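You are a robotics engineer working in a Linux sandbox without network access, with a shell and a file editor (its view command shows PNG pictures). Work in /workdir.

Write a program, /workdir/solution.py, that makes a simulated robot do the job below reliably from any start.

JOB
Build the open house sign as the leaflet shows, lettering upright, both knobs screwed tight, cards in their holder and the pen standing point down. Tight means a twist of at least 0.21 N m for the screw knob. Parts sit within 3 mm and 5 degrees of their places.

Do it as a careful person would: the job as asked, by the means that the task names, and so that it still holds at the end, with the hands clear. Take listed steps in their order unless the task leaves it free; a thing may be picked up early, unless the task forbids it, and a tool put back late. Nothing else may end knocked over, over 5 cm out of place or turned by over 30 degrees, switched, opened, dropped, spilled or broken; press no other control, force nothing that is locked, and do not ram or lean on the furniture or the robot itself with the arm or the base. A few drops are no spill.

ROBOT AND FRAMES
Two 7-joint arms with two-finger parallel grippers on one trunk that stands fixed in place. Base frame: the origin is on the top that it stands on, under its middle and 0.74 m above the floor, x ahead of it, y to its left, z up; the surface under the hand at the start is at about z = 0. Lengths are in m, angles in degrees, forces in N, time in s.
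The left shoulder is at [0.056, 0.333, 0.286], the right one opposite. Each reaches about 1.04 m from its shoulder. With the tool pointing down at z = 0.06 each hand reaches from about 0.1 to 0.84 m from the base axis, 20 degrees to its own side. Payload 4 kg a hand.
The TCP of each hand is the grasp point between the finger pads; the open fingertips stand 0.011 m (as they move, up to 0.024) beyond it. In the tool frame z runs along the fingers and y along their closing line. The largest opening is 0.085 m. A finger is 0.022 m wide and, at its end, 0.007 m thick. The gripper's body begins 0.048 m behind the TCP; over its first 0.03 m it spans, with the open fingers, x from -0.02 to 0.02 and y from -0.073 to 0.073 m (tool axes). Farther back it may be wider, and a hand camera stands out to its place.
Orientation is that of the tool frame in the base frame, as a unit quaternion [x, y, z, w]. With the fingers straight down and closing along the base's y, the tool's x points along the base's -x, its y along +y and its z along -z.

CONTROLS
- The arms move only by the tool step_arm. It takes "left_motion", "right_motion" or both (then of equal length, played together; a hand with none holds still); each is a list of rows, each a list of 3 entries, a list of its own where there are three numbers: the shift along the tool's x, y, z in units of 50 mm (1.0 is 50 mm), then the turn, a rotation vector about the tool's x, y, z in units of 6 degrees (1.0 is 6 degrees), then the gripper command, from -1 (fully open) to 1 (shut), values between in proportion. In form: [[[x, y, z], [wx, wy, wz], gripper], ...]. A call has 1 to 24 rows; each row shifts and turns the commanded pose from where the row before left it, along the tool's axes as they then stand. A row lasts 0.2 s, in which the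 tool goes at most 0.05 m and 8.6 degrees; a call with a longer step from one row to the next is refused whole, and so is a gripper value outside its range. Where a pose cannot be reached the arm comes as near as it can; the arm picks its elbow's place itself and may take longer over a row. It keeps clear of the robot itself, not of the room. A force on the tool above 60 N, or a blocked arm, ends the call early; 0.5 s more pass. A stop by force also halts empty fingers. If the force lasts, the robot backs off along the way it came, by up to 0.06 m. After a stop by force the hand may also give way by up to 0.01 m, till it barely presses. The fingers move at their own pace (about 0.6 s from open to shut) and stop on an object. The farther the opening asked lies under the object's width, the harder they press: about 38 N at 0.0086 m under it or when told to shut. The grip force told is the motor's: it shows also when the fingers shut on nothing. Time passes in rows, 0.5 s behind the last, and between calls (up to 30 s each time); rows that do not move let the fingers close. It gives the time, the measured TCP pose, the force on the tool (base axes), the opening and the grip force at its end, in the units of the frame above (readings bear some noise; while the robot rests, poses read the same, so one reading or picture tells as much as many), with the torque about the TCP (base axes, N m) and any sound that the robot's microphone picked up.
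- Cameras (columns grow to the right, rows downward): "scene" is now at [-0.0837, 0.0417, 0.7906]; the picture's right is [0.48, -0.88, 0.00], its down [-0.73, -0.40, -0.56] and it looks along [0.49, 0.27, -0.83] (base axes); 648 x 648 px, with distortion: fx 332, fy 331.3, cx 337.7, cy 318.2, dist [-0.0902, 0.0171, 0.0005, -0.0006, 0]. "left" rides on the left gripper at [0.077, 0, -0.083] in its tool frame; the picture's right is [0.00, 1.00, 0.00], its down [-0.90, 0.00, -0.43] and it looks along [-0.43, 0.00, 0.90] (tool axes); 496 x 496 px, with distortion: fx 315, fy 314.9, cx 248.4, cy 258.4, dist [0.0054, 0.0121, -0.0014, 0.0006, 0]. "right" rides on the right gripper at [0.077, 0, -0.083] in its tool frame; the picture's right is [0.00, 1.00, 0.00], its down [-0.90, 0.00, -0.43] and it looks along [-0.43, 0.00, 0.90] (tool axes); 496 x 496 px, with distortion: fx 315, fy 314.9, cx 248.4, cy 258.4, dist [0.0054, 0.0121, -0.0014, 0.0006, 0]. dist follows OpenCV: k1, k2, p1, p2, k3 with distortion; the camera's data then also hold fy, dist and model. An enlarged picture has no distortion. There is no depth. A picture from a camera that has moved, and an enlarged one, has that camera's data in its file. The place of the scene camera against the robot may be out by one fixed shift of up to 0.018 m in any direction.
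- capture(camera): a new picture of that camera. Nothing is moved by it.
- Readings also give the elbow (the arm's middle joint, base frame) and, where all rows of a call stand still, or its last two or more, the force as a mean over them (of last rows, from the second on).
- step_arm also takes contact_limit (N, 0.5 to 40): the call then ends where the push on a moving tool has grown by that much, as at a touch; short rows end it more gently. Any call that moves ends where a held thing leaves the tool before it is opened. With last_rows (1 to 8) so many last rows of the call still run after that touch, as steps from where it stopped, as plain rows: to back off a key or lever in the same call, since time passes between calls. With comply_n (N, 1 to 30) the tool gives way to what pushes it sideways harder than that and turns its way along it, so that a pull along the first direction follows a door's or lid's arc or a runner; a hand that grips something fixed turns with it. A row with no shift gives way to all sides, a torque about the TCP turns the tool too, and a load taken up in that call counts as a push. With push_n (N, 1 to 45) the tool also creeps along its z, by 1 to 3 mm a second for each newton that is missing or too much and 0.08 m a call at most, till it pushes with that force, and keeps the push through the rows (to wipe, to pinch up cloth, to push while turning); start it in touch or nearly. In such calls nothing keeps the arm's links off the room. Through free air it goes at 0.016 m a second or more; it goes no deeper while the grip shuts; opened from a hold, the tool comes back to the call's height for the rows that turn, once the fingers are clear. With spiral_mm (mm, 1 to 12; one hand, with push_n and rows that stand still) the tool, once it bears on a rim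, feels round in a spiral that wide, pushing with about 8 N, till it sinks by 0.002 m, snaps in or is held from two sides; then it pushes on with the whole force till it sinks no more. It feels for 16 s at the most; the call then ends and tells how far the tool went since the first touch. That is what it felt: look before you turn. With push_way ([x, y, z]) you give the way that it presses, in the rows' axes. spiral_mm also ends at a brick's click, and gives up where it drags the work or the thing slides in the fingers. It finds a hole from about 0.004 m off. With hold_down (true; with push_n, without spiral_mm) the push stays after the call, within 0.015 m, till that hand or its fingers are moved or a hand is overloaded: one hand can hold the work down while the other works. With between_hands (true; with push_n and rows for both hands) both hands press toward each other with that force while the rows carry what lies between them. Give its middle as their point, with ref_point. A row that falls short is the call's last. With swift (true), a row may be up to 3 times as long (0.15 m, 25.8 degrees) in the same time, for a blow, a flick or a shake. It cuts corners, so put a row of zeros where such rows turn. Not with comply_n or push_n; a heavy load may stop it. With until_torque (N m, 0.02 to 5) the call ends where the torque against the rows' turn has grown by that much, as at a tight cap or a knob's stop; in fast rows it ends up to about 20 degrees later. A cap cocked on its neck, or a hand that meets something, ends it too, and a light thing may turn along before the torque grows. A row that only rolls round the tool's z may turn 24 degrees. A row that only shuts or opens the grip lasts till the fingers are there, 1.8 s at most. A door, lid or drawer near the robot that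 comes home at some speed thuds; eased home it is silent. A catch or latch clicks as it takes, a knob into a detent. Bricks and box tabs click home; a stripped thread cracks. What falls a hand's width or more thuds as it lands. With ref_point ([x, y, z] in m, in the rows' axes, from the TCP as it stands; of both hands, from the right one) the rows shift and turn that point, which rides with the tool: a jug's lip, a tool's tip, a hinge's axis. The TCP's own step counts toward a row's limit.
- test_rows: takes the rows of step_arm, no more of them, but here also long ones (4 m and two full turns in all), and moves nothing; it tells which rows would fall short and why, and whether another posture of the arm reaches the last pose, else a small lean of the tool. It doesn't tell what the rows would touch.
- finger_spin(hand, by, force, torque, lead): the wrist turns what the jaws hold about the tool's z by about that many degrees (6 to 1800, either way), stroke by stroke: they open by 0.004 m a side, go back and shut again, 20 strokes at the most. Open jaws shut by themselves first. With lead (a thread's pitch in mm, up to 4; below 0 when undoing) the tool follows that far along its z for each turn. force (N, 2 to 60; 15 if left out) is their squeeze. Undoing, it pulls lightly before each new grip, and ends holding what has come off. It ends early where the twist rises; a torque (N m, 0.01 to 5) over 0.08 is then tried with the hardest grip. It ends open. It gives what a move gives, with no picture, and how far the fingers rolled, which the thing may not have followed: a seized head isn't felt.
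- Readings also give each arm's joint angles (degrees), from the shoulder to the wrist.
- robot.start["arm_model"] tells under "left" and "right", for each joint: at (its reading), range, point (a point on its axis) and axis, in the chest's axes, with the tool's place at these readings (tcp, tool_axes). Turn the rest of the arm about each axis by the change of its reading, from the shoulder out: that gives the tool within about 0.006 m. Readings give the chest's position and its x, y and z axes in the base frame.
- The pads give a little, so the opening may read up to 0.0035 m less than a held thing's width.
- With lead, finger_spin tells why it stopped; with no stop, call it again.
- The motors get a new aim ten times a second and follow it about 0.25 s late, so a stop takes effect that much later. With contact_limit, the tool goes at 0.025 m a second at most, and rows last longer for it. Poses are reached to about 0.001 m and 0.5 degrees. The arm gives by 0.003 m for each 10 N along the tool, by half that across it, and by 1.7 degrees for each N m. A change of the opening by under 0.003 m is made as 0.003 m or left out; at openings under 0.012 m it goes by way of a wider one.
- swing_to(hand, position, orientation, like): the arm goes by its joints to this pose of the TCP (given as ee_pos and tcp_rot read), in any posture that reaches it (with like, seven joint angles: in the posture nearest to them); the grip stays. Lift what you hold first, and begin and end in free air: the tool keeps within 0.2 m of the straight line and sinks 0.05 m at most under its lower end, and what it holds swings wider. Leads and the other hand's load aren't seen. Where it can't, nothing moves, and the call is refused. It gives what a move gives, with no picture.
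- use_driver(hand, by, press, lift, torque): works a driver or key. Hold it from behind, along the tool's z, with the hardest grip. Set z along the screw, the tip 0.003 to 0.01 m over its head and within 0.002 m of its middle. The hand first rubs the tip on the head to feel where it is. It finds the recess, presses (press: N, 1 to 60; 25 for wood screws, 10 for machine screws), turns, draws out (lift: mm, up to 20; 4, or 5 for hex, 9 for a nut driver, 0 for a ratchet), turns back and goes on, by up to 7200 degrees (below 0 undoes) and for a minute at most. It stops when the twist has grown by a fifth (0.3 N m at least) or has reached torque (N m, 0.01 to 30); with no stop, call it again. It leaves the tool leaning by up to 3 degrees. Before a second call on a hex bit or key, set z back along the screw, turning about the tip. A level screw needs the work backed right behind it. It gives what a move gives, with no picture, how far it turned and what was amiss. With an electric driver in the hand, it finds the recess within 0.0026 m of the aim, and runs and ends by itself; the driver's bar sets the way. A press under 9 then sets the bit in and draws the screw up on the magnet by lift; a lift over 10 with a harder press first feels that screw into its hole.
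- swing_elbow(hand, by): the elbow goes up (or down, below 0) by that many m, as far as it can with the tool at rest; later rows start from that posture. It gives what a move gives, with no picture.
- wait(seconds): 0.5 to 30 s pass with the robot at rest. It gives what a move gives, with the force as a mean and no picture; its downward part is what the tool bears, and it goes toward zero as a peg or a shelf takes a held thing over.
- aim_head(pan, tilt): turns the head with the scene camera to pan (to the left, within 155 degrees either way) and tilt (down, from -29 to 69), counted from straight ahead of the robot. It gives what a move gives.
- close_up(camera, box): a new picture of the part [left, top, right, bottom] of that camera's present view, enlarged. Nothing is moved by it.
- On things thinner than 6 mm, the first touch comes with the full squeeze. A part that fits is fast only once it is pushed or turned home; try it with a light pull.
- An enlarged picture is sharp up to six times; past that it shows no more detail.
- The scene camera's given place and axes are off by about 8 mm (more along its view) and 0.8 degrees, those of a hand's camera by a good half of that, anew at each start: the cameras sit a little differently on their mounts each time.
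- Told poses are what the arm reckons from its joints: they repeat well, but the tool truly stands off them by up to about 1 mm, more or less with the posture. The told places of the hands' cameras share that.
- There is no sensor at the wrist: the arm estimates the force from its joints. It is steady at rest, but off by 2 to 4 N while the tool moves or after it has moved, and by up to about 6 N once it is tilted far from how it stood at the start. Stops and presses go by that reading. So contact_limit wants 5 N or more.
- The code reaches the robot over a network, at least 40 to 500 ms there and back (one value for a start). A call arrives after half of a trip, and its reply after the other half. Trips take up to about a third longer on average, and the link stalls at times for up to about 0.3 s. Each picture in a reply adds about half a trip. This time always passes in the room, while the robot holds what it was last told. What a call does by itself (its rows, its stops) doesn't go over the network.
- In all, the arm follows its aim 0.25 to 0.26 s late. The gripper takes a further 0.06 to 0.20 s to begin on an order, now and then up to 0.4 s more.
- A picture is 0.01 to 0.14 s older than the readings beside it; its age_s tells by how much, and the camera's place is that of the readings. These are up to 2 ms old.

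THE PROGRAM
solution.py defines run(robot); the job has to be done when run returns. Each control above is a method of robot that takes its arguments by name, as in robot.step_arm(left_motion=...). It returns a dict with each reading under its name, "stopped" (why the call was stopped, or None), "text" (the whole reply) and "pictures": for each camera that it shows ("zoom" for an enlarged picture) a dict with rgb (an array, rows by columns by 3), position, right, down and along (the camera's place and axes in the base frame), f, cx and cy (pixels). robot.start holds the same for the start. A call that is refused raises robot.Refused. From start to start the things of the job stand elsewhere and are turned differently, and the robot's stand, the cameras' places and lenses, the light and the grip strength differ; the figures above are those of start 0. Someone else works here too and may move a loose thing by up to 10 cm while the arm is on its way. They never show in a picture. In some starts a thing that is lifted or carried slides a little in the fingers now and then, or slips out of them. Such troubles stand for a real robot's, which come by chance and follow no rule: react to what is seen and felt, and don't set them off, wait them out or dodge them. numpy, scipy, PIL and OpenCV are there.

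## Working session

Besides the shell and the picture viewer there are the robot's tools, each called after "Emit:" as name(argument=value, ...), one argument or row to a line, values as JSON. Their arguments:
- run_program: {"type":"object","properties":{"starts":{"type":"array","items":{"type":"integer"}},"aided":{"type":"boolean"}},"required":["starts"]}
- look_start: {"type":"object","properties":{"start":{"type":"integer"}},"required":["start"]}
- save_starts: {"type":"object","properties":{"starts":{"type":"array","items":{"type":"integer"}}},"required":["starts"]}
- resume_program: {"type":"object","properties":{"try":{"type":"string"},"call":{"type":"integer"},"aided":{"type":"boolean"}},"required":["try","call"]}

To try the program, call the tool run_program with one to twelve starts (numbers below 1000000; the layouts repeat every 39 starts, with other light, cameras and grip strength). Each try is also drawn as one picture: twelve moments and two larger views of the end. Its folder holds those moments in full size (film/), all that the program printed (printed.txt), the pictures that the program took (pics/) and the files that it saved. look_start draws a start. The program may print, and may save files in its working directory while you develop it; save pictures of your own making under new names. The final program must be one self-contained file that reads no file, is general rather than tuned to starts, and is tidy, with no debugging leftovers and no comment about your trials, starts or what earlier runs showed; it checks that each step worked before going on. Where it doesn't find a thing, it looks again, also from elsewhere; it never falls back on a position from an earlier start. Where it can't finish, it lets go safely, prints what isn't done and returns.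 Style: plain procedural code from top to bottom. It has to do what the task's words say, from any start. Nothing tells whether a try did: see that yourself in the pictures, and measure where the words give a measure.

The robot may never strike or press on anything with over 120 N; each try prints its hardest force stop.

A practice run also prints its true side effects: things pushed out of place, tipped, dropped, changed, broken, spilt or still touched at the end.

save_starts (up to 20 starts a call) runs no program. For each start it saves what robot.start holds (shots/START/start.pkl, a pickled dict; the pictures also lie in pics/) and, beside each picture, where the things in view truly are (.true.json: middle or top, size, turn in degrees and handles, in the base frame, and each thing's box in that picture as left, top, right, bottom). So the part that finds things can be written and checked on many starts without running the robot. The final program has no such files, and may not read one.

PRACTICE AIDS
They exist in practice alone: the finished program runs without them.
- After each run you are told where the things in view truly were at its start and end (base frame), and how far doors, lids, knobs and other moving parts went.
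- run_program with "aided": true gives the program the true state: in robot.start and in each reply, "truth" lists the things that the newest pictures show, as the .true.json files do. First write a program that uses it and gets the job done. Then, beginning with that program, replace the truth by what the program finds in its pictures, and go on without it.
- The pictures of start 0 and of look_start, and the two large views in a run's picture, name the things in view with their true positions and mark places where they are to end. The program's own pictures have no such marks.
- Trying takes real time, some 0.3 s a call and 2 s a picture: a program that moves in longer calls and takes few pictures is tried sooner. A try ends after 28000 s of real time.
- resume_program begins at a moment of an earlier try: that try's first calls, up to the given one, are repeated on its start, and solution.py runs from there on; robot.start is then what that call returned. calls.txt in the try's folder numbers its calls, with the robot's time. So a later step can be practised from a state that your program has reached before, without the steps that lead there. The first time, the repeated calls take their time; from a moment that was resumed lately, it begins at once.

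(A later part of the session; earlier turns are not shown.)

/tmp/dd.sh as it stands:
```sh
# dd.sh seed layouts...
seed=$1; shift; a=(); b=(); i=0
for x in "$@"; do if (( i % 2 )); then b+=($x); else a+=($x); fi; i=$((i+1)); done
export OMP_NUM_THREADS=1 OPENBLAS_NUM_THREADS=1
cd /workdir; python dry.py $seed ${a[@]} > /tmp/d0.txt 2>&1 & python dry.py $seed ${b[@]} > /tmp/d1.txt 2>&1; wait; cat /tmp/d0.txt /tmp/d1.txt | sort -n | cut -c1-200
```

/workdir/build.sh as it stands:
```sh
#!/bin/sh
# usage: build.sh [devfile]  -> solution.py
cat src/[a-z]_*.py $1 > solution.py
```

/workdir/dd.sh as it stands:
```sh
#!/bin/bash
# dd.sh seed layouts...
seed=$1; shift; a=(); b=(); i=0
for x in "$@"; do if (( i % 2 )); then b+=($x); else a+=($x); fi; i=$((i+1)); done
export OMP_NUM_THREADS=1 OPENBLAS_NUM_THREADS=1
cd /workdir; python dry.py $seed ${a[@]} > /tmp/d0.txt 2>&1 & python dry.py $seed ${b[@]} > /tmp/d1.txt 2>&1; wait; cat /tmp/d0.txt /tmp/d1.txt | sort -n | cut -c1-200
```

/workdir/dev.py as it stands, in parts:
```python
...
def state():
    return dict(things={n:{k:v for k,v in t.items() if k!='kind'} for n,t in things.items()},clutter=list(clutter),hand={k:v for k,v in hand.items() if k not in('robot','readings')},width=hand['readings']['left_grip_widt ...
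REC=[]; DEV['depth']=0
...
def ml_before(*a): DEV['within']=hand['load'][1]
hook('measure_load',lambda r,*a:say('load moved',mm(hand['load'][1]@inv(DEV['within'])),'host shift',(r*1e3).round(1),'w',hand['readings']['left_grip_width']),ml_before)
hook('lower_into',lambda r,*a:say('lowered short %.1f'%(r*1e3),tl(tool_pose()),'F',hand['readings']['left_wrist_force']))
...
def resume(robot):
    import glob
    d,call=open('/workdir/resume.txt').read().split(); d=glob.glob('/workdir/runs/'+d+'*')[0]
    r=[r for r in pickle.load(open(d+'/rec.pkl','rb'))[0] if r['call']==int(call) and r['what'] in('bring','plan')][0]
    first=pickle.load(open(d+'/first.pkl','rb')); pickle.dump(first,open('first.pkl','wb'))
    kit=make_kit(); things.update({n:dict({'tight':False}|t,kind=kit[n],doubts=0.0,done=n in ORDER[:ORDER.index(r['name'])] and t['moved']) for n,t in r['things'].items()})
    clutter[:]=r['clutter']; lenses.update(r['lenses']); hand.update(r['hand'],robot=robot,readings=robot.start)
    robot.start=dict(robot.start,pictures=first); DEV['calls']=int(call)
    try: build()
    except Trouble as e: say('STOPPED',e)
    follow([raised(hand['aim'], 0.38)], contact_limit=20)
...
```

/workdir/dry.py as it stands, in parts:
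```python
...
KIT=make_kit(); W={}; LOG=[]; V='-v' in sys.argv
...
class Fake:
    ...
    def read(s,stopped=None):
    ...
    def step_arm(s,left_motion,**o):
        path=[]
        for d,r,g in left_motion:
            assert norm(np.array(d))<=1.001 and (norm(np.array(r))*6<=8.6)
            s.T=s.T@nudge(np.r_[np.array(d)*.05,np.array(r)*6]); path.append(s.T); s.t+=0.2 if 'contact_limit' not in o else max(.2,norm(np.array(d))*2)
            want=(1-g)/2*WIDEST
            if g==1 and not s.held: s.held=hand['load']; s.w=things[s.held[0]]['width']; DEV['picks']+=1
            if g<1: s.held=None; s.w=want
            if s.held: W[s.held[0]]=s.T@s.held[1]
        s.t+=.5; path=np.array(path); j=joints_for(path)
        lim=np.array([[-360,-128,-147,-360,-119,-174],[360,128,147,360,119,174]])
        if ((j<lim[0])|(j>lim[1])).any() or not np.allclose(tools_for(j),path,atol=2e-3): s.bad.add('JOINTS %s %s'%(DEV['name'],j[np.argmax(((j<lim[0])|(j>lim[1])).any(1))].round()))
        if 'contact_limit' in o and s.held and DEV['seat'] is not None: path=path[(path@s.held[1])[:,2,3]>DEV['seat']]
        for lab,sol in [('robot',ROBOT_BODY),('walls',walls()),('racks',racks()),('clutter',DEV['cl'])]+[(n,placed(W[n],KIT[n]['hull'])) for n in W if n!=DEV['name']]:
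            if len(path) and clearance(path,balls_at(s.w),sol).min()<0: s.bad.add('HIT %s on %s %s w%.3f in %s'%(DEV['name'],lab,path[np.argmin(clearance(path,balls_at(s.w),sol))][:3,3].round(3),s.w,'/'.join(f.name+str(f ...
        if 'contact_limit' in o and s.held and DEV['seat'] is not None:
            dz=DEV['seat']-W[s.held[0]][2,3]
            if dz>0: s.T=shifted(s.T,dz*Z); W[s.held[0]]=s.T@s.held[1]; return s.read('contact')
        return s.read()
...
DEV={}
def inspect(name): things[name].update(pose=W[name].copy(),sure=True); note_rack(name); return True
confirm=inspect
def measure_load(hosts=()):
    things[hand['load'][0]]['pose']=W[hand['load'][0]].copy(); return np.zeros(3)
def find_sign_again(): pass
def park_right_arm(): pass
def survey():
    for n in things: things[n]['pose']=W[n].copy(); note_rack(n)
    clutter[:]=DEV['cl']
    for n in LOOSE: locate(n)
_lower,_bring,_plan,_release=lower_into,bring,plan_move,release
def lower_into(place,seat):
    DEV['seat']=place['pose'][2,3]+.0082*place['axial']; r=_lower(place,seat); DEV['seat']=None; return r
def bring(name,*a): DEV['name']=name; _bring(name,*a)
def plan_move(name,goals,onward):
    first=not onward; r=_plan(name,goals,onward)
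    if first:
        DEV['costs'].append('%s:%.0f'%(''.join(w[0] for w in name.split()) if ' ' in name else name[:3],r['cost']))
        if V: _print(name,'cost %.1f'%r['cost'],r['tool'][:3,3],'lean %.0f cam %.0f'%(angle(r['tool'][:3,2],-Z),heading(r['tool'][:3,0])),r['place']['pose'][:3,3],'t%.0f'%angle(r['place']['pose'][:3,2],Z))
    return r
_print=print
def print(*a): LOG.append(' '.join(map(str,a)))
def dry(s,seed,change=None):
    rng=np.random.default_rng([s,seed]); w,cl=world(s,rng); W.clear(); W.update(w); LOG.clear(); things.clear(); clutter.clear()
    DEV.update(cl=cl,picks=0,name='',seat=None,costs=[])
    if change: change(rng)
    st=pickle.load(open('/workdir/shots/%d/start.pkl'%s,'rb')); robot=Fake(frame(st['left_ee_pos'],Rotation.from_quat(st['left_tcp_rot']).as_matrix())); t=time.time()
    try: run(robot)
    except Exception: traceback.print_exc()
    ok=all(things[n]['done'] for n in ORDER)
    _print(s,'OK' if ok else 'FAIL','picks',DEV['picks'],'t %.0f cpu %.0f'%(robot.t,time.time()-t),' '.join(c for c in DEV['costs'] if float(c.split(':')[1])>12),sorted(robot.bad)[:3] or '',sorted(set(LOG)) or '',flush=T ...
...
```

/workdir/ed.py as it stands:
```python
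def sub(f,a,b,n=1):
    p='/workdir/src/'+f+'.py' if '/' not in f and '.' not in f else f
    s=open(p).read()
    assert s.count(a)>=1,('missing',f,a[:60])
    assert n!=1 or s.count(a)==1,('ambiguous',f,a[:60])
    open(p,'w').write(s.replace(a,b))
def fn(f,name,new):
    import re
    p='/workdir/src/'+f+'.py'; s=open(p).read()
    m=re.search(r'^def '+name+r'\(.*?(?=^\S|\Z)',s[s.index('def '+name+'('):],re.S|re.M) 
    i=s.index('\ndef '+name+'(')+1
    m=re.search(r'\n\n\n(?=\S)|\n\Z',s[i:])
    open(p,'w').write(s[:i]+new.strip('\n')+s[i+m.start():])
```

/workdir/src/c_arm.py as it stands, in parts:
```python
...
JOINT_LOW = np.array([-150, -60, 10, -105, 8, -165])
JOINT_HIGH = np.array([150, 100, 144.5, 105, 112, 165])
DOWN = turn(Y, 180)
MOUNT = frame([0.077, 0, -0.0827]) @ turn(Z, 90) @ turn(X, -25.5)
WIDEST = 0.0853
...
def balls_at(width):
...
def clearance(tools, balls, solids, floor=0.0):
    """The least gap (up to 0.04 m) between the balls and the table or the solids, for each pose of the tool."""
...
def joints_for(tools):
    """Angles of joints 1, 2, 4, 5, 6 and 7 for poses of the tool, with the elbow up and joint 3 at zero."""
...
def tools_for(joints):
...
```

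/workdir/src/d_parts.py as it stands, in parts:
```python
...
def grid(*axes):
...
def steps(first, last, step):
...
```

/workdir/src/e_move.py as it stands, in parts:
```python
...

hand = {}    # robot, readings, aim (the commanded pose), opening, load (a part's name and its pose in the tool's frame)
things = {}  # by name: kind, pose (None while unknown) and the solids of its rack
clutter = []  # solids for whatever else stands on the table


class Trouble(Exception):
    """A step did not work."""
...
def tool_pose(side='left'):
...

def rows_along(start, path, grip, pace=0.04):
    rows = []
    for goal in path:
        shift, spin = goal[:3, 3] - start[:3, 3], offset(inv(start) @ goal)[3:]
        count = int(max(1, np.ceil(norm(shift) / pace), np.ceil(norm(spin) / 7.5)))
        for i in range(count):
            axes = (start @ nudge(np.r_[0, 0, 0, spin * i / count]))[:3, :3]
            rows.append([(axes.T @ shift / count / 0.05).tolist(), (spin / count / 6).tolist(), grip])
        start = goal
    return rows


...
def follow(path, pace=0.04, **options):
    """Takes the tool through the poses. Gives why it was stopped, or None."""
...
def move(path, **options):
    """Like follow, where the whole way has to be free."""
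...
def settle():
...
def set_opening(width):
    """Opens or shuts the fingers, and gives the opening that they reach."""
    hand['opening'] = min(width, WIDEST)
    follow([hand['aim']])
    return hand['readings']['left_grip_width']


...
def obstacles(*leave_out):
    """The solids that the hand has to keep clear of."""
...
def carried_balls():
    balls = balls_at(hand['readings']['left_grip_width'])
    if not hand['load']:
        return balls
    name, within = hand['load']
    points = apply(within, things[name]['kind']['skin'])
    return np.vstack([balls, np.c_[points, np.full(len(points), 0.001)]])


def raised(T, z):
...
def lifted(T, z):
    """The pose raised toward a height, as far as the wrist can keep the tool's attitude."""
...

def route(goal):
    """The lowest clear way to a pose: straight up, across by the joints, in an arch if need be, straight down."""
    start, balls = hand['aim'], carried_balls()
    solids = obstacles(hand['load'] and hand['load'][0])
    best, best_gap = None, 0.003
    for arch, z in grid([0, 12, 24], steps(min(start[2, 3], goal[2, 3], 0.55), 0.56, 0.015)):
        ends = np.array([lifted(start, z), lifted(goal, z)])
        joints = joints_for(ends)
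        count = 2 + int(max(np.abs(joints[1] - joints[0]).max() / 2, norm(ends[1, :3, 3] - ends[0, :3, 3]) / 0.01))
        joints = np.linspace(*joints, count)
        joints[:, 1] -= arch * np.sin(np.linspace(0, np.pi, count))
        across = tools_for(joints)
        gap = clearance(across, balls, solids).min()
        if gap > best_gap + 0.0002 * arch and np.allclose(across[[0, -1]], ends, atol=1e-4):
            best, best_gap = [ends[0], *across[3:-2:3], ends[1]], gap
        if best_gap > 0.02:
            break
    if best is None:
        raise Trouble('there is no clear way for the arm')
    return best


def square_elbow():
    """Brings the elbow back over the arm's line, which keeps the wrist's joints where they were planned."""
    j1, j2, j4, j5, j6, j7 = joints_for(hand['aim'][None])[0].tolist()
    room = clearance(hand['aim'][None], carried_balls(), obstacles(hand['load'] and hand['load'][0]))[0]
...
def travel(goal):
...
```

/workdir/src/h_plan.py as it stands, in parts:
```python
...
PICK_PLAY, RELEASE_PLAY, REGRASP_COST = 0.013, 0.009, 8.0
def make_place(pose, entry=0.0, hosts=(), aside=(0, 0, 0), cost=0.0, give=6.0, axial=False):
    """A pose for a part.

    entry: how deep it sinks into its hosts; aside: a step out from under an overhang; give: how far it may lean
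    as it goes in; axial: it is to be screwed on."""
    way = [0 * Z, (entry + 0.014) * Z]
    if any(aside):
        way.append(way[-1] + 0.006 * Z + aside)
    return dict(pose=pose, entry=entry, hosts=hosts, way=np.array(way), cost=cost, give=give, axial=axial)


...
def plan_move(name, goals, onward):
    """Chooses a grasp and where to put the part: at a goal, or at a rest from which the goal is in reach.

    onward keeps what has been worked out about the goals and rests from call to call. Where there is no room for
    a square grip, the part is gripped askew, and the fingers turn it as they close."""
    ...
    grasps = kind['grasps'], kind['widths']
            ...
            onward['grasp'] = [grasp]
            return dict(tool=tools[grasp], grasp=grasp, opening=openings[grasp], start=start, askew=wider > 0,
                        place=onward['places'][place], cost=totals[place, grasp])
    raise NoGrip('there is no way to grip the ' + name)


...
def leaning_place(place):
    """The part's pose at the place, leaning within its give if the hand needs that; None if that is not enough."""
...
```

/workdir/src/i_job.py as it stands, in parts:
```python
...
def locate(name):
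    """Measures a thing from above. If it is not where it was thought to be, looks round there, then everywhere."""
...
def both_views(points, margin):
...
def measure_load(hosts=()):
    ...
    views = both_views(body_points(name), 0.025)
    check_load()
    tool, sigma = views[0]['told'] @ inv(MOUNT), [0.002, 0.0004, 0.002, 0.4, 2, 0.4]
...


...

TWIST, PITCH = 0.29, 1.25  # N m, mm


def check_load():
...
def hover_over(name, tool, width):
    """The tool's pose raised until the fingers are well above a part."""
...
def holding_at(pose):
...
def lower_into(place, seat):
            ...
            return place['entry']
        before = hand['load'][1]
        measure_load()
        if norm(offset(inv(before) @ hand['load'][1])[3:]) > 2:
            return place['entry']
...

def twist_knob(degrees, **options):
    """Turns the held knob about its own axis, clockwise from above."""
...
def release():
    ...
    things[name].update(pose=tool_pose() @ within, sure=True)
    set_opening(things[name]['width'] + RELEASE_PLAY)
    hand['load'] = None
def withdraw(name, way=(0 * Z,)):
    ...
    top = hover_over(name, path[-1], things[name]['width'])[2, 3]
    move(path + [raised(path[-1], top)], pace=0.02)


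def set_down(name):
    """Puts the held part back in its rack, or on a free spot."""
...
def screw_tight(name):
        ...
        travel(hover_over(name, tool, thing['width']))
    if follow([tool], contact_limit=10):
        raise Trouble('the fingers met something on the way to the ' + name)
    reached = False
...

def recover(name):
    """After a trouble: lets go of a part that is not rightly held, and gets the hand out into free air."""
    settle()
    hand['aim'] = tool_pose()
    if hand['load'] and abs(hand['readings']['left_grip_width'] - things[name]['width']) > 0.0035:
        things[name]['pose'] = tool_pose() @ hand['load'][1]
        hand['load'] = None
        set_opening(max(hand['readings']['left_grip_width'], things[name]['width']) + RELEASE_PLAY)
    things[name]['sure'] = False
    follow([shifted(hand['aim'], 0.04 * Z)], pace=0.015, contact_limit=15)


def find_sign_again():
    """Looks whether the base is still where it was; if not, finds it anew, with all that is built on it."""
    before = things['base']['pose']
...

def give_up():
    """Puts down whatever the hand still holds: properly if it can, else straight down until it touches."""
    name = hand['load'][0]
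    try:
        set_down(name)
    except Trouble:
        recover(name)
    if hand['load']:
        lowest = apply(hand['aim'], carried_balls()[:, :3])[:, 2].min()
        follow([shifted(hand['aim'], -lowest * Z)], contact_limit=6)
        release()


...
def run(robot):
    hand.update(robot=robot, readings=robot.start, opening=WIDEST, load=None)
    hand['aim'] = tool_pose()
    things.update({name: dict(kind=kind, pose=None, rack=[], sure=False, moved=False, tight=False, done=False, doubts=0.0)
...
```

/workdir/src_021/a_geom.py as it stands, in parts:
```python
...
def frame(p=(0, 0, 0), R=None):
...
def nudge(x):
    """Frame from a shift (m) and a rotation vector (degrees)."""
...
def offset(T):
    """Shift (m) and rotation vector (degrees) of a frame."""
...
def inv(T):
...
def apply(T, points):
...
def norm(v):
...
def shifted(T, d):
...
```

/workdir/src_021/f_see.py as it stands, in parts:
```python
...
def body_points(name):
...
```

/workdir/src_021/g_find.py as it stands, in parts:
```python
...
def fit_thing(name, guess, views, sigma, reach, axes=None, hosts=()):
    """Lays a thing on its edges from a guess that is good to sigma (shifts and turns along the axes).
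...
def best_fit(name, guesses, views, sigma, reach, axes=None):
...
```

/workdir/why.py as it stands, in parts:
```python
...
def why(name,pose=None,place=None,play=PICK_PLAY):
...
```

```bash
cd /workdir && python - <<'E'
from ed import *
fn('d_parts','block_grips','''
def block_grips(body):
    """Grips by the faces from above, and by the upper and lower edge for a block that lies on a face."""
    height, along = body[1][2], steps(-0.048, 0.048, 0.008)
    off_face = np.outer([-1, 1], body[1][0] + np.array([0.004, 0.009, 0.011, 0.013])).ravel()
    return [(*body, 0, grid([0], along, steps(height - 0.021, height + 0.009, 0.005)), steps(-75, 0, 7.5), 3.5e-4),
            (*body, 2, grid(off_face, along, [0]), [-45, -30, 0, 30, 45, 135, 150, 180, 210, 225], 1.7e-4)]
''')
E
./build.sh dev.py; python - <<'E'
exec(open('/workdir/why.py').read())
for n in ('cards','holder'):
    k=KIT[n]; _print(n,len(k['grasps']),(k['widths']>.027).sum())
E
python dry.py 0 2 33 15 -v | grep -E "^cards|^[0-9]"|cut -c1-150;  python dry.py 0 27 -v | grep -E "^holder|^[0-9]"
```

```text
cards 2908 1252
holder 2829 1200
cards cost 23.6 [0.537 0.104 0.025] lean 45 cam -99 [0.422 0.222 0.052] t90
cards cost 5.7 [0.45  0.174 0.092] lean 30 cam 120 [0.263 0.38  0.031] t0
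2 OK picks 14 t 380 cpu 14 car:24  
cards cost 29.0 [0.314 0.039 0.027] lean 30 cam -172 [0.49  0.01  0.044] t90
cards cost 4.8 [0.435 0.01  0.092] lean 38 cam 0 [0.265 0.48  0.031] t0
33 OK picks 14 t 403 cpu 13 car:29  
cards cost 20.9 [0.4   0.028 0.03 ] lean 45 cam 40 [0.422 0.278 0.052] t90
cards cost 4.9 [0.45  0.326 0.101] lean 38 cam -120 [0.265 0.48  0.031] t0
15 OK picks 15 t 412 cpu 15 fk:13 sk:21 car:21  
holder cost 12.7 [0.042 0.144 0.037] lean 30 cam -160 [0.215 0.43  0.027] t5
holder cost 13.0 [0.042 0.144 0.037] lean 30 cam -160 [0.215 0.43  0.027] t5
27 FAIL picks 13 t 426 cpu 23 fk:17 sk:26 hol:13 hol:13 ['JOINTS holder [129.  -1.  74.  20. 132.  41.]', 'JOINTS holder [129.  -2.  76.  20. 130.  40.]', 'JOINTS holder [129.  -3.  83.  18. 125.  38.]'] ['Stopped: the holder is not in its place. Not in place: holder, cards, pen.', 'there is no clear way for the arm; trying again']
```

```bash
cd /workdir && python - <<'E'
from ed import *
fn('e_move','route','''
def route(goal):
    """The lowest clear way to a pose: straight up, across by the joints, in an arch if need be, straight down."""
    start, balls = hand['aim'], carried_balls()
    solids = obstacles(hand['load'] and hand['load'][0])
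    best, best_gap = None, 0.003
    for arch, crest in [(0, 0.5), *grid([12, 24, 36], [0.5, 0.15, 0.85])]:
        for z in steps(min(start[2, 3], goal[2, 3], 0.55), 0.56, 0.015):
            ends = np.array([lifted(start, z), lifted(goal, z)])
            joints = joints_for(ends)
            length = max(np.abs(joints[1] - joints[0]).max() / 2, 100 * norm(ends[1, :3, 3] - ends[0, :3, 3]))
            joints = np.linspace(*joints, 2 + int(length + 2 * arch))
            joints[:, 1] -= np.interp(np.linspace(0, 1, len(joints)), [0, crest, 1], [0, arch, 0])
            across = tools_for(joints)
            gap = clearance(across, balls, solids).min()
            if gap > best_gap + 0.0002 * arch and np.allclose(across[[0, -1]], ends, atol=1e-4):
                best, best_gap = [ends[0], *across[3:-2:3], ends[1]], gap
            if best_gap > 0.02:
                return best
        if best is not None and best_gap > 0.02 - 0.0006 * arch:
            break
    if best is None:
        raise Trouble('there is no clear way for the arm')
    return best
''')
fn('i_job','measure_load','''
def measure_load(hosts=()):
    """Measures how the part sits in the fingers. Gives the shift by which its hosts look to be off.

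    Gives None if the part is not seen to sit squarely in the fingers."""
    name, within = hand['load']
    thing = things[name]
    thing['pose'] = hand['aim'] @ within
    views = both_views(body_points(name), 0.025)
    check_load()
    tool, sigma = views[0]['told'] @ inv(MOUNT), [0.002, 0.0004, 0.002, 0.4, 2, 0.4]
    thing['pose'] = tool @ thing['gripped']
    found = fit_thing(name, thing['pose'], views, sigma, 0.003, tool, hosts)
    if found['share'] < 0.7:
        slips = grid([-0.006, 0, 0.006], [0], [0, 0.006, 0.012], [0], [-20, -10, 0, 10, 20], [0])
        pads = frame(0.012 * Z)
        guesses = [tool @ pads @ nudge(slip) @ inv(pads) @ thing['gripped'] for slip in slips] + [tool @ within]
        thing['pose'] = best_fit(name, guesses, views, sigma, 0.005, tool)['pose']
        other = fit_thing(name, thing['pose'], views, sigma, 0.002, tool, hosts)
        found = other if other['score'] > found['score'] + 0.08 else found
    if found['share'] < 0.45 or abs(grip_width() - thing['width']) > WIDTH_DOUBT:
        return None
    thing['pose'] = found['pose']
    hand['load'] = name, inv(tool) @ found['pose']
    if hosts and found['host_share'] < 0.3:
        raise Trouble('the %s is not where it was' % ' or the '.join(hosts))
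    return found['shift'] * (found['host_share'] > 0.5)
''')
sub('i_job',"TWIST, PITCH = 0.29, 1.25  # N m, mm\n","TWIST, PITCH = 0.29, 1.25  # N m, mm\nWIDTH_DOUBT = 0.0035\n")
fn('i_job','check_load','''
def still_held():
    return grip_width() > 0.4 * things[hand['load'][0]]['width']


def check_load():
    if not still_held():
        raise Trouble('the %s has slipped out of the fingers' % hand['load'][0])
''')
sub('e_move','def rows_along',"def grip_width():\n    return hand['readings']['left_grip_width']\n\n\ndef rows_along")
sub('e_move',"    follow([hand['aim']])\n    return hand['readings']['left_grip_width']","    follow([hand['aim']])\n    return grip_width()")
sub('e_move',"balls_at(hand['readings']['left_grip_width'])","balls_at(grip_width())")
sub('h_plan',"hand['readings']['left_grip_width']","grip_width()",2)
fn('i_job','take','''
def approach(name, goals):
    """Goes over a part and measures it from there. Gives the plan for gripping it."""
    onward, seen = {}, False
    for _ in range(6):
        plan = plan_move(name, goals, onward)
        tool, leave = plan['tool'], plan['start']['way'][-1]
        hover = raised(shifted(hover_over(name, tool, plan['width']), leave * [1, 1, 0]), tool[2, 3] + leave[2])
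        off = offset(inv(hand['aim']) @ hover)
        hand['opening'] = plan['opening']
        if seen and norm(off[:3]) < 0.025 and norm(off[3:]) < 16:
            move([hover])
            return plan
        travel(hover)
        seen = confirm(name) or inspect(name)
        if not seen:
            locate(name)
    raise Trouble('the %s could not be measured' % name)


def take(name, goals):
    """Grips a part and lifts it. Gives the place where it is to go."""
    thing, plan = things[name], approach(name, goals)
    grasps = thing['kind']['grasps']
    thing['doubts'] = thing['doubts'] + 2.0 * (norm((grasps - grasps[plan['grasp']]).reshape(-1, 16)) < 0.3)
    way = [shifted(plan['tool'], shift) for shift in plan['start']['way']]
    hand['way out'] = way[1:]
    move(way[:0:-1])
    follow(way[:1], contact_limit=10)
    if norm(hand['aim'][:3, 3] - plan['tool'][:3, 3]) > 0.002:
        raise Trouble('the fingers met something on the way to the ' + name)
    thing.update(width=plan['width'], moved=True, gripped=inv(plan['tool']) @ plan['start']['pose'])
    if not -WIDTH_DOUBT < set_opening(0) - plan['width'] < WIDTH_DOUBT + 0.008 * plan['askew']:
        set_opening(plan['opening'])
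        raise Trouble('the %s is not rightly between the fingers' % name)
    hand['load'] = name, thing['gripped']
    move(way[1:], pace=0.015)
    hand['way out'] = []
    return plan['place']
''')
sub('h_plan',"""            return dict(tool=tools[grasp], grasp=grasp, opening=openings[grasp], start=start, askew=wider > 0,
                        place=onward['places'][place], cost=totals[place, grasp])""","""            return dict(tool=tools[grasp], grasp=grasp, width=kind['widths'][grasp], opening=openings[grasp],
                        askew=wider > 0, start=start, place=onward['places'][place], cost=totals[place, grasp])""")
sub('i_job',"""        before = hand['load'][1]
        measure_load()
        if norm(offset(inv(before) @ hand['load'][1])[3:]) > 2:""","""        before = hand['load'][1]
        if measure_load() is None or norm(offset(inv(before) @ hand['load'][1])[3:]) > 2:""")
fn('i_job','put','''
def lower_by_touch():
    lowest = apply(hand['aim'], balls_at(grip_width())[:, :3])[:, 2].min()
    follow([shifted(hand['aim'], -lowest * Z)], contact_limit=6)


def put(name, place):
    """Carries the part to a place, lines it up and lowers it until it is seated, or has started on its thread."""
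    way, entry = place['way'], place['entry']
    enough = 0.0095 if place['axial'] else np.clip(0.3 * entry, 0.003, 0.006) if entry else np.inf
    travel(holding_at(shifted(place['pose'], way[-1] + 0.015 * Z * (not entry))))
    hand['way out'] = [holding_at(shifted(place['pose'], shift)) for shift in way[1:]]
    if len(way) > 2:
        move(hand['way out'][:1], pace=0.015)
    for feel in 0.001 * np.array([0 * Z, 0 * Z, Y, -Y, X, -X]):
        shift, seat = measure_load(place['hosts']), leaning_place(place)
        if shift is None or seat is None:
            if entry:
                raise Trouble('the %s has slid too far in the fingers' % name)
            return lower_by_touch()
        above = holding_at(shifted(seat, shift + feel + way[1] - 0.01 * Z))
        move([raised(above, hand['aim'][2, 3]), above], pace=0.01)
        settle()
        lag = np.clip(above[:3, 3] - tool_pose()[:3, 3], -0.002, 0.002) * [1, 1, 0]
        short = lower_into(place, shifted(seat, shift + feel + lag))
        check_load()
        if place['axial']:
            twist_knob(20 if short < enough else -12, **({'push_n': 5} if short < enough else {}))
        if short < enough:
            return
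        move([raised(hand['aim'], above[2, 3] + 0.008)], pace=0.015)
    raise Trouble('the %s does not go in' % name)
''')
sub('i_job',"    set_opening(things[name]['width'] + RELEASE_PLAY)","    set_opening(max(things[name]['width'], grip_width()) + RELEASE_PLAY)")
sub('i_job',"    move(path + [raised(path[-1], top)], pace=0.02)\n","    hand['way out'] = path + [raised(path[-1], top)]\n    move(hand['way out'], pace=0.02)\n    hand['way out'] = []\n")
fn('i_job','recover','''
def recover(name):
    """After a trouble: notes a part that is lost, and gets the hand back out into free air."""
    settle()
    hand['aim'] = tool_pose()
    things[name]['sure'] = False
    if hand['load'] and not still_held():
        things[name]['pose'] = hand['aim'] @ hand['load'][1]
        hand['load'] = None
    ahead = [pose for pose in hand['way out'] if pose[2, 3] > hand['aim'][2, 3]]
    hand['way out'] = []
    if ahead:
        follow([raised(hand['aim'], ahead[0][2, 3])] + ahead[1:], pace=0.015, contact_limit=15)
''')
fn('i_job','give_up','''
def give_up():
    """Puts down whatever the hand still holds: properly if it can, else straight down until it touches."""
    name = hand['load'][0]
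    try:
        set_down(name)
    except Trouble:
        recover(name)
    if hand['load']:
        lower_by_touch()
        release()
''')
sub('i_job',"opening=WIDEST, load=None)\n    hand['aim'] = tool_pose()","opening=WIDEST, load=None)\n    hand['aim'], hand['way out'] = tool_pose(), []")
sub('i_job',"""    if follow([tool], contact_limit=10):
        raise""","""    hand['way out'] = [hover_over(name, tool, thing['width'])]
    if follow([tool], contact_limit=10):
        raise""")
sub('e_move',"""hand = {}    # robot, readings, aim (the commanded pose), opening, load (a part's name and its pose in the tool's frame)
things = {}  # by name: kind, pose (None while unknown) and the solids of its rack
clutter = []  # solids for whatever else stands on the table
""","""# robot, readings, aim (the commanded pose), opening, load (a part's name and its pose in the tool's frame),
# way out (the poses that lead from a tight place into free air)
hand = {}
# by name: kind, pose (None while unknown), the solids of its rack, and how far the work on it has come
things = {}
# solids for whatever else stands on the table
clutter = []
""")
s=open('dry.py').read()
s=s.replace("s.held=hand['load']; s.w=things[s.held[0]]['width']","s.held=(DEV['name'],things[DEV['name']]['gripped']); s.w=things[s.held[0]]['width']")
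open('dry.py','w').write(s)
s=open('dev.py').read()
s=s.replace("'host shift',(r*1e3).round(1)","'host shift',r if r is None else (r*1e3).round(1)").replace("hand.update(r['hand'],","hand.update({'way out':[]}|r['hand'],")
open('dev.py','w').write(s)
E
./build.sh dev.py; ./dd.sh 2 $(seq 0 38)
```

```text
0 OK picks 15 t 407 cpu 15 fk:26 car:14  
1 OK picks 14 t 396 cpu 9 sk:36  
2 OK picks 14 t 385 cpu 15 car:24  
3 OK picks 16 t 422 cpu 25 fk:15 sk:15 car:14  
4 OK picks 16 t 435 cpu 27 fk:16 sk:14 car:14  
5 OK picks 13 t 352 cpu 8   
6 OK picks 15 t 412 cpu 17 fk:16 sk:15  
7 OK picks 13 t 362 cpu 7   
8 OK picks 14 t 375 cpu 12 sk:16 car:14  
9 OK picks 15 t 408 cpu 17 fk:17 sk:21  
10 OK picks 14 t 400 cpu 12 sk:23  
11 OK picks 14 t 383 cpu 12 fk:16  
12 OK picks 15 t 414 cpu 19 fk:16 sk:24  
13 OK picks 14 t 391 cpu 13 sk:14  
14 OK picks 14 t 383 cpu 11 fk:23  
15 OK picks 16 t 424 cpu 24 fk:15 sk:23 car:21  
16 OK picks 14 t 384 cpu 14 sk:23  
17 OK picks 15 t 413 cpu 19 fk:17 sk:14  
18 OK picks 15 t 386 cpu 21 sk:14 car:13  
19 OK picks 14 t 389 cpu 12 sk:14  
20 OK picks 14 t 381 cpu 11 fk:14 sk:25  
21 OK picks 14 t 371 cpu 12 sk:15  
22 OK picks 15 t 402 cpu 16 fk:17 sk:17  
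23 OK picks 14 t 384 cpu 13 sk:14  
24 OK picks 14 t 370 cpu 16 car:13  
25 OK picks 14 t 392 cpu 13 fk:25  
26 OK picks 16 t 416 cpu 23 fk:18 sk:17 car:14  
27 FAIL picks 13 t 379 cpu 39 fk:16 sk:27 hol:13 hol:13  ['Stopped: the holder is not in its place. Not in place: holder, cards, pen.', 'there is no clear way for the arm; trying again']
28 OK picks 14 t 397 cpu 16 sk:17  
29 OK picks 15 t 418 cpu 19 fk:17 sk:26  
30 OK picks 16 t 424 cpu 36 fk:15 sk:16 car:14  
31 OK picks 16 t 404 cpu 30 fk:15 sk:21 car:14  
32 OK picks 16 t 412 cpu 35 fk:16 sk:17 car:14  
33 OK picks 15 t 423 cpu 26 sk:14 car:29  
34 OK picks 15 t 395 cpu 30 sk:15 car:14  
35 OK picks 14 t 391 cpu 15 sk:17 hol:15  
36 OK picks 14 t 381 cpu 15 fk:19 sk:22  
37 OK picks 15 t 419 cpu 25 fk:19 sk:25  
38 OK picks 15 t 422 cpu 22 fk:19 sk:15  
```

```bash
cd /workdir && python - <<'E'
from ed import *
sub('h_plan',"""    way = [0 * Z, (entry + 0.014) * Z]
    if any(aside):
        way.append(way[-1] + 0.006 * Z + aside)
""","""    way = [0 * Z, (entry + 0.014) * Z]
    if any(aside):
        way[1:] = (entry + 0.008) * Z, (entry + 0.014) * Z + aside
""")
sub('i_job',"shift + feel + way[1] - 0.01 * Z","shift + feel + (entry + 0.004) * Z")
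sub('i_job',"move([raised(hand['aim'], above[2, 3] + 0.008)], pace=0.015)","move([raised(hand['aim'], above[2, 3] + way[1, 2] - entry - 0.004)], pace=0.015)")
E
./build.sh dev.py; cat > /tmp/k.py <<'E'
exec(open('/workdir/dry.py').read().split("if __name__")[0])
_r=route
def route(goal):
    try: return _r(goal)
    except Trouble:
        start,balls=hand['aim'],carried_balls(); sol=obstacles(hand['load'][0])
        for z in (.1,.15,.2,.3,.4):
            e=np.array([lifted(start,z),lifted(goal,z)]); _print(z,e[:,:3,3].round(3),clearance(e,balls,sol),joints_for(e).round())
        import os; os._exit(0)
dry(27,0)
E
python /tmp/k.py | head -30
```

```text
27 FAIL picks 12 t 341 cpu 27 fk:17 sk:26 hol:13  Traceback (most recent call last):
  File "/tmp/k.py", line 4, in route
    try: return _r(goal)
                ~~^^^^^^
  File "/workdir/src/e_move.py", line 136, in route
    raise Trouble('there is no clear way for the arm')
Trouble: there is no clear way for the arm

During handling of the above exception, another exception occurred:

Traceback (most recent call last):
  File "<string>", line 83, in dry
  File "/workdir/src/i_job.py", line 519, in run
    build()
    ~~~~~^^
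  File "/workdir/src/i_job.py", line 505, in build
    bring(name, goals_for, in_place)
    ~~~~~^^^^^^^^^^^^^^^^^^^^^^^^^^^
  File "<string>", line 69, in bring
  File "/workdir/src/i_job.py", line 436, in bring
    advance(name, goals)
    ~~~~~~~^^^^^^^^^^^^^
  File "/workdir/src/i_job.py", line 414, in advance
    place = take(name, goals)
  File "/workdir/src/i_job.py", line 238, in take
    thing, plan = things[name], approach(name, goals)
                                ~~~~~~~~^^^^^^^^^^^^^
  File "/workdir/src/i_job.py", line 229, in approach
    travel(hover)
    ~~~~~~^^^^^^^
  File "/workdir/src/e_move.py", line 154, in travel
    path = route(goal)
  File "/tmp/k.py", line 6, in route
    start,balls=hand['aim'],carried_balls(); sol=obstacles(hand['load'][0])
                                                           ~~~~~~~~~~~~^^^
TypeError: 'NoneType' object is not subscriptable
```

```bash
cd /workdir && python - <<'E'
from ed import *
sub('c_arm','JOINT_HIGH = np.array([150,','JOINT_HIGH = np.array([100,')
E
./build.sh dev.py; python dry.py 0 27 28 36 -v | grep -E "^holder|^cards|^[0-9]" | cut -c1-200
```

```text
holder cost 9.0 [0.089 0.152 0.037] lean 38 cam 9 [0.215 0.43  0.027] t2
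cards cost 4.9 [0.308 0.009 0.064] lean 52 cam -112 [0.214 0.43  0.031] t0
27 OK picks 15 t 442 cpu 28 fk:18 sk:27  
holder cost 9.1 [0.081 0.122 0.037] lean 38 cam 14 [0.215 0.38  0.027] t2
cards cost 4.4 [0.443 0.119 0.064] lean 52 cam 75 [0.214 0.38  0.031] t0
28 OK picks 15 t 423 cpu 28 fk:14 sk:22  
holder cost 8.2 [0.135 0.131 0.037] lean 45 cam -59 [0.265 0.48  0.027] t0
cards cost 4.5 [0.353 0.038 0.064] lean 45 cam -103 [0.265 0.48  0.031] t0
36 OK picks 14 t 380 cpu 14 fk:14 sk:20  
```

```bash
cd /workdir && tail -qn1 runs/021_*/log.txt; free -m
rm -rf src_023; cp -r src src_023
```

```text
286 420.4 END cpu 47 pics 77
 36  69.4 END cpu 9 pics 12
467 1120.0 END cpu 66 pics 111
500 1364.9 END cpu 68 pics 119
               total        used        free      shared  buff/cache   available
Mem:            3984         341        3491          13         373        3642
Swap:              0           0           0
```

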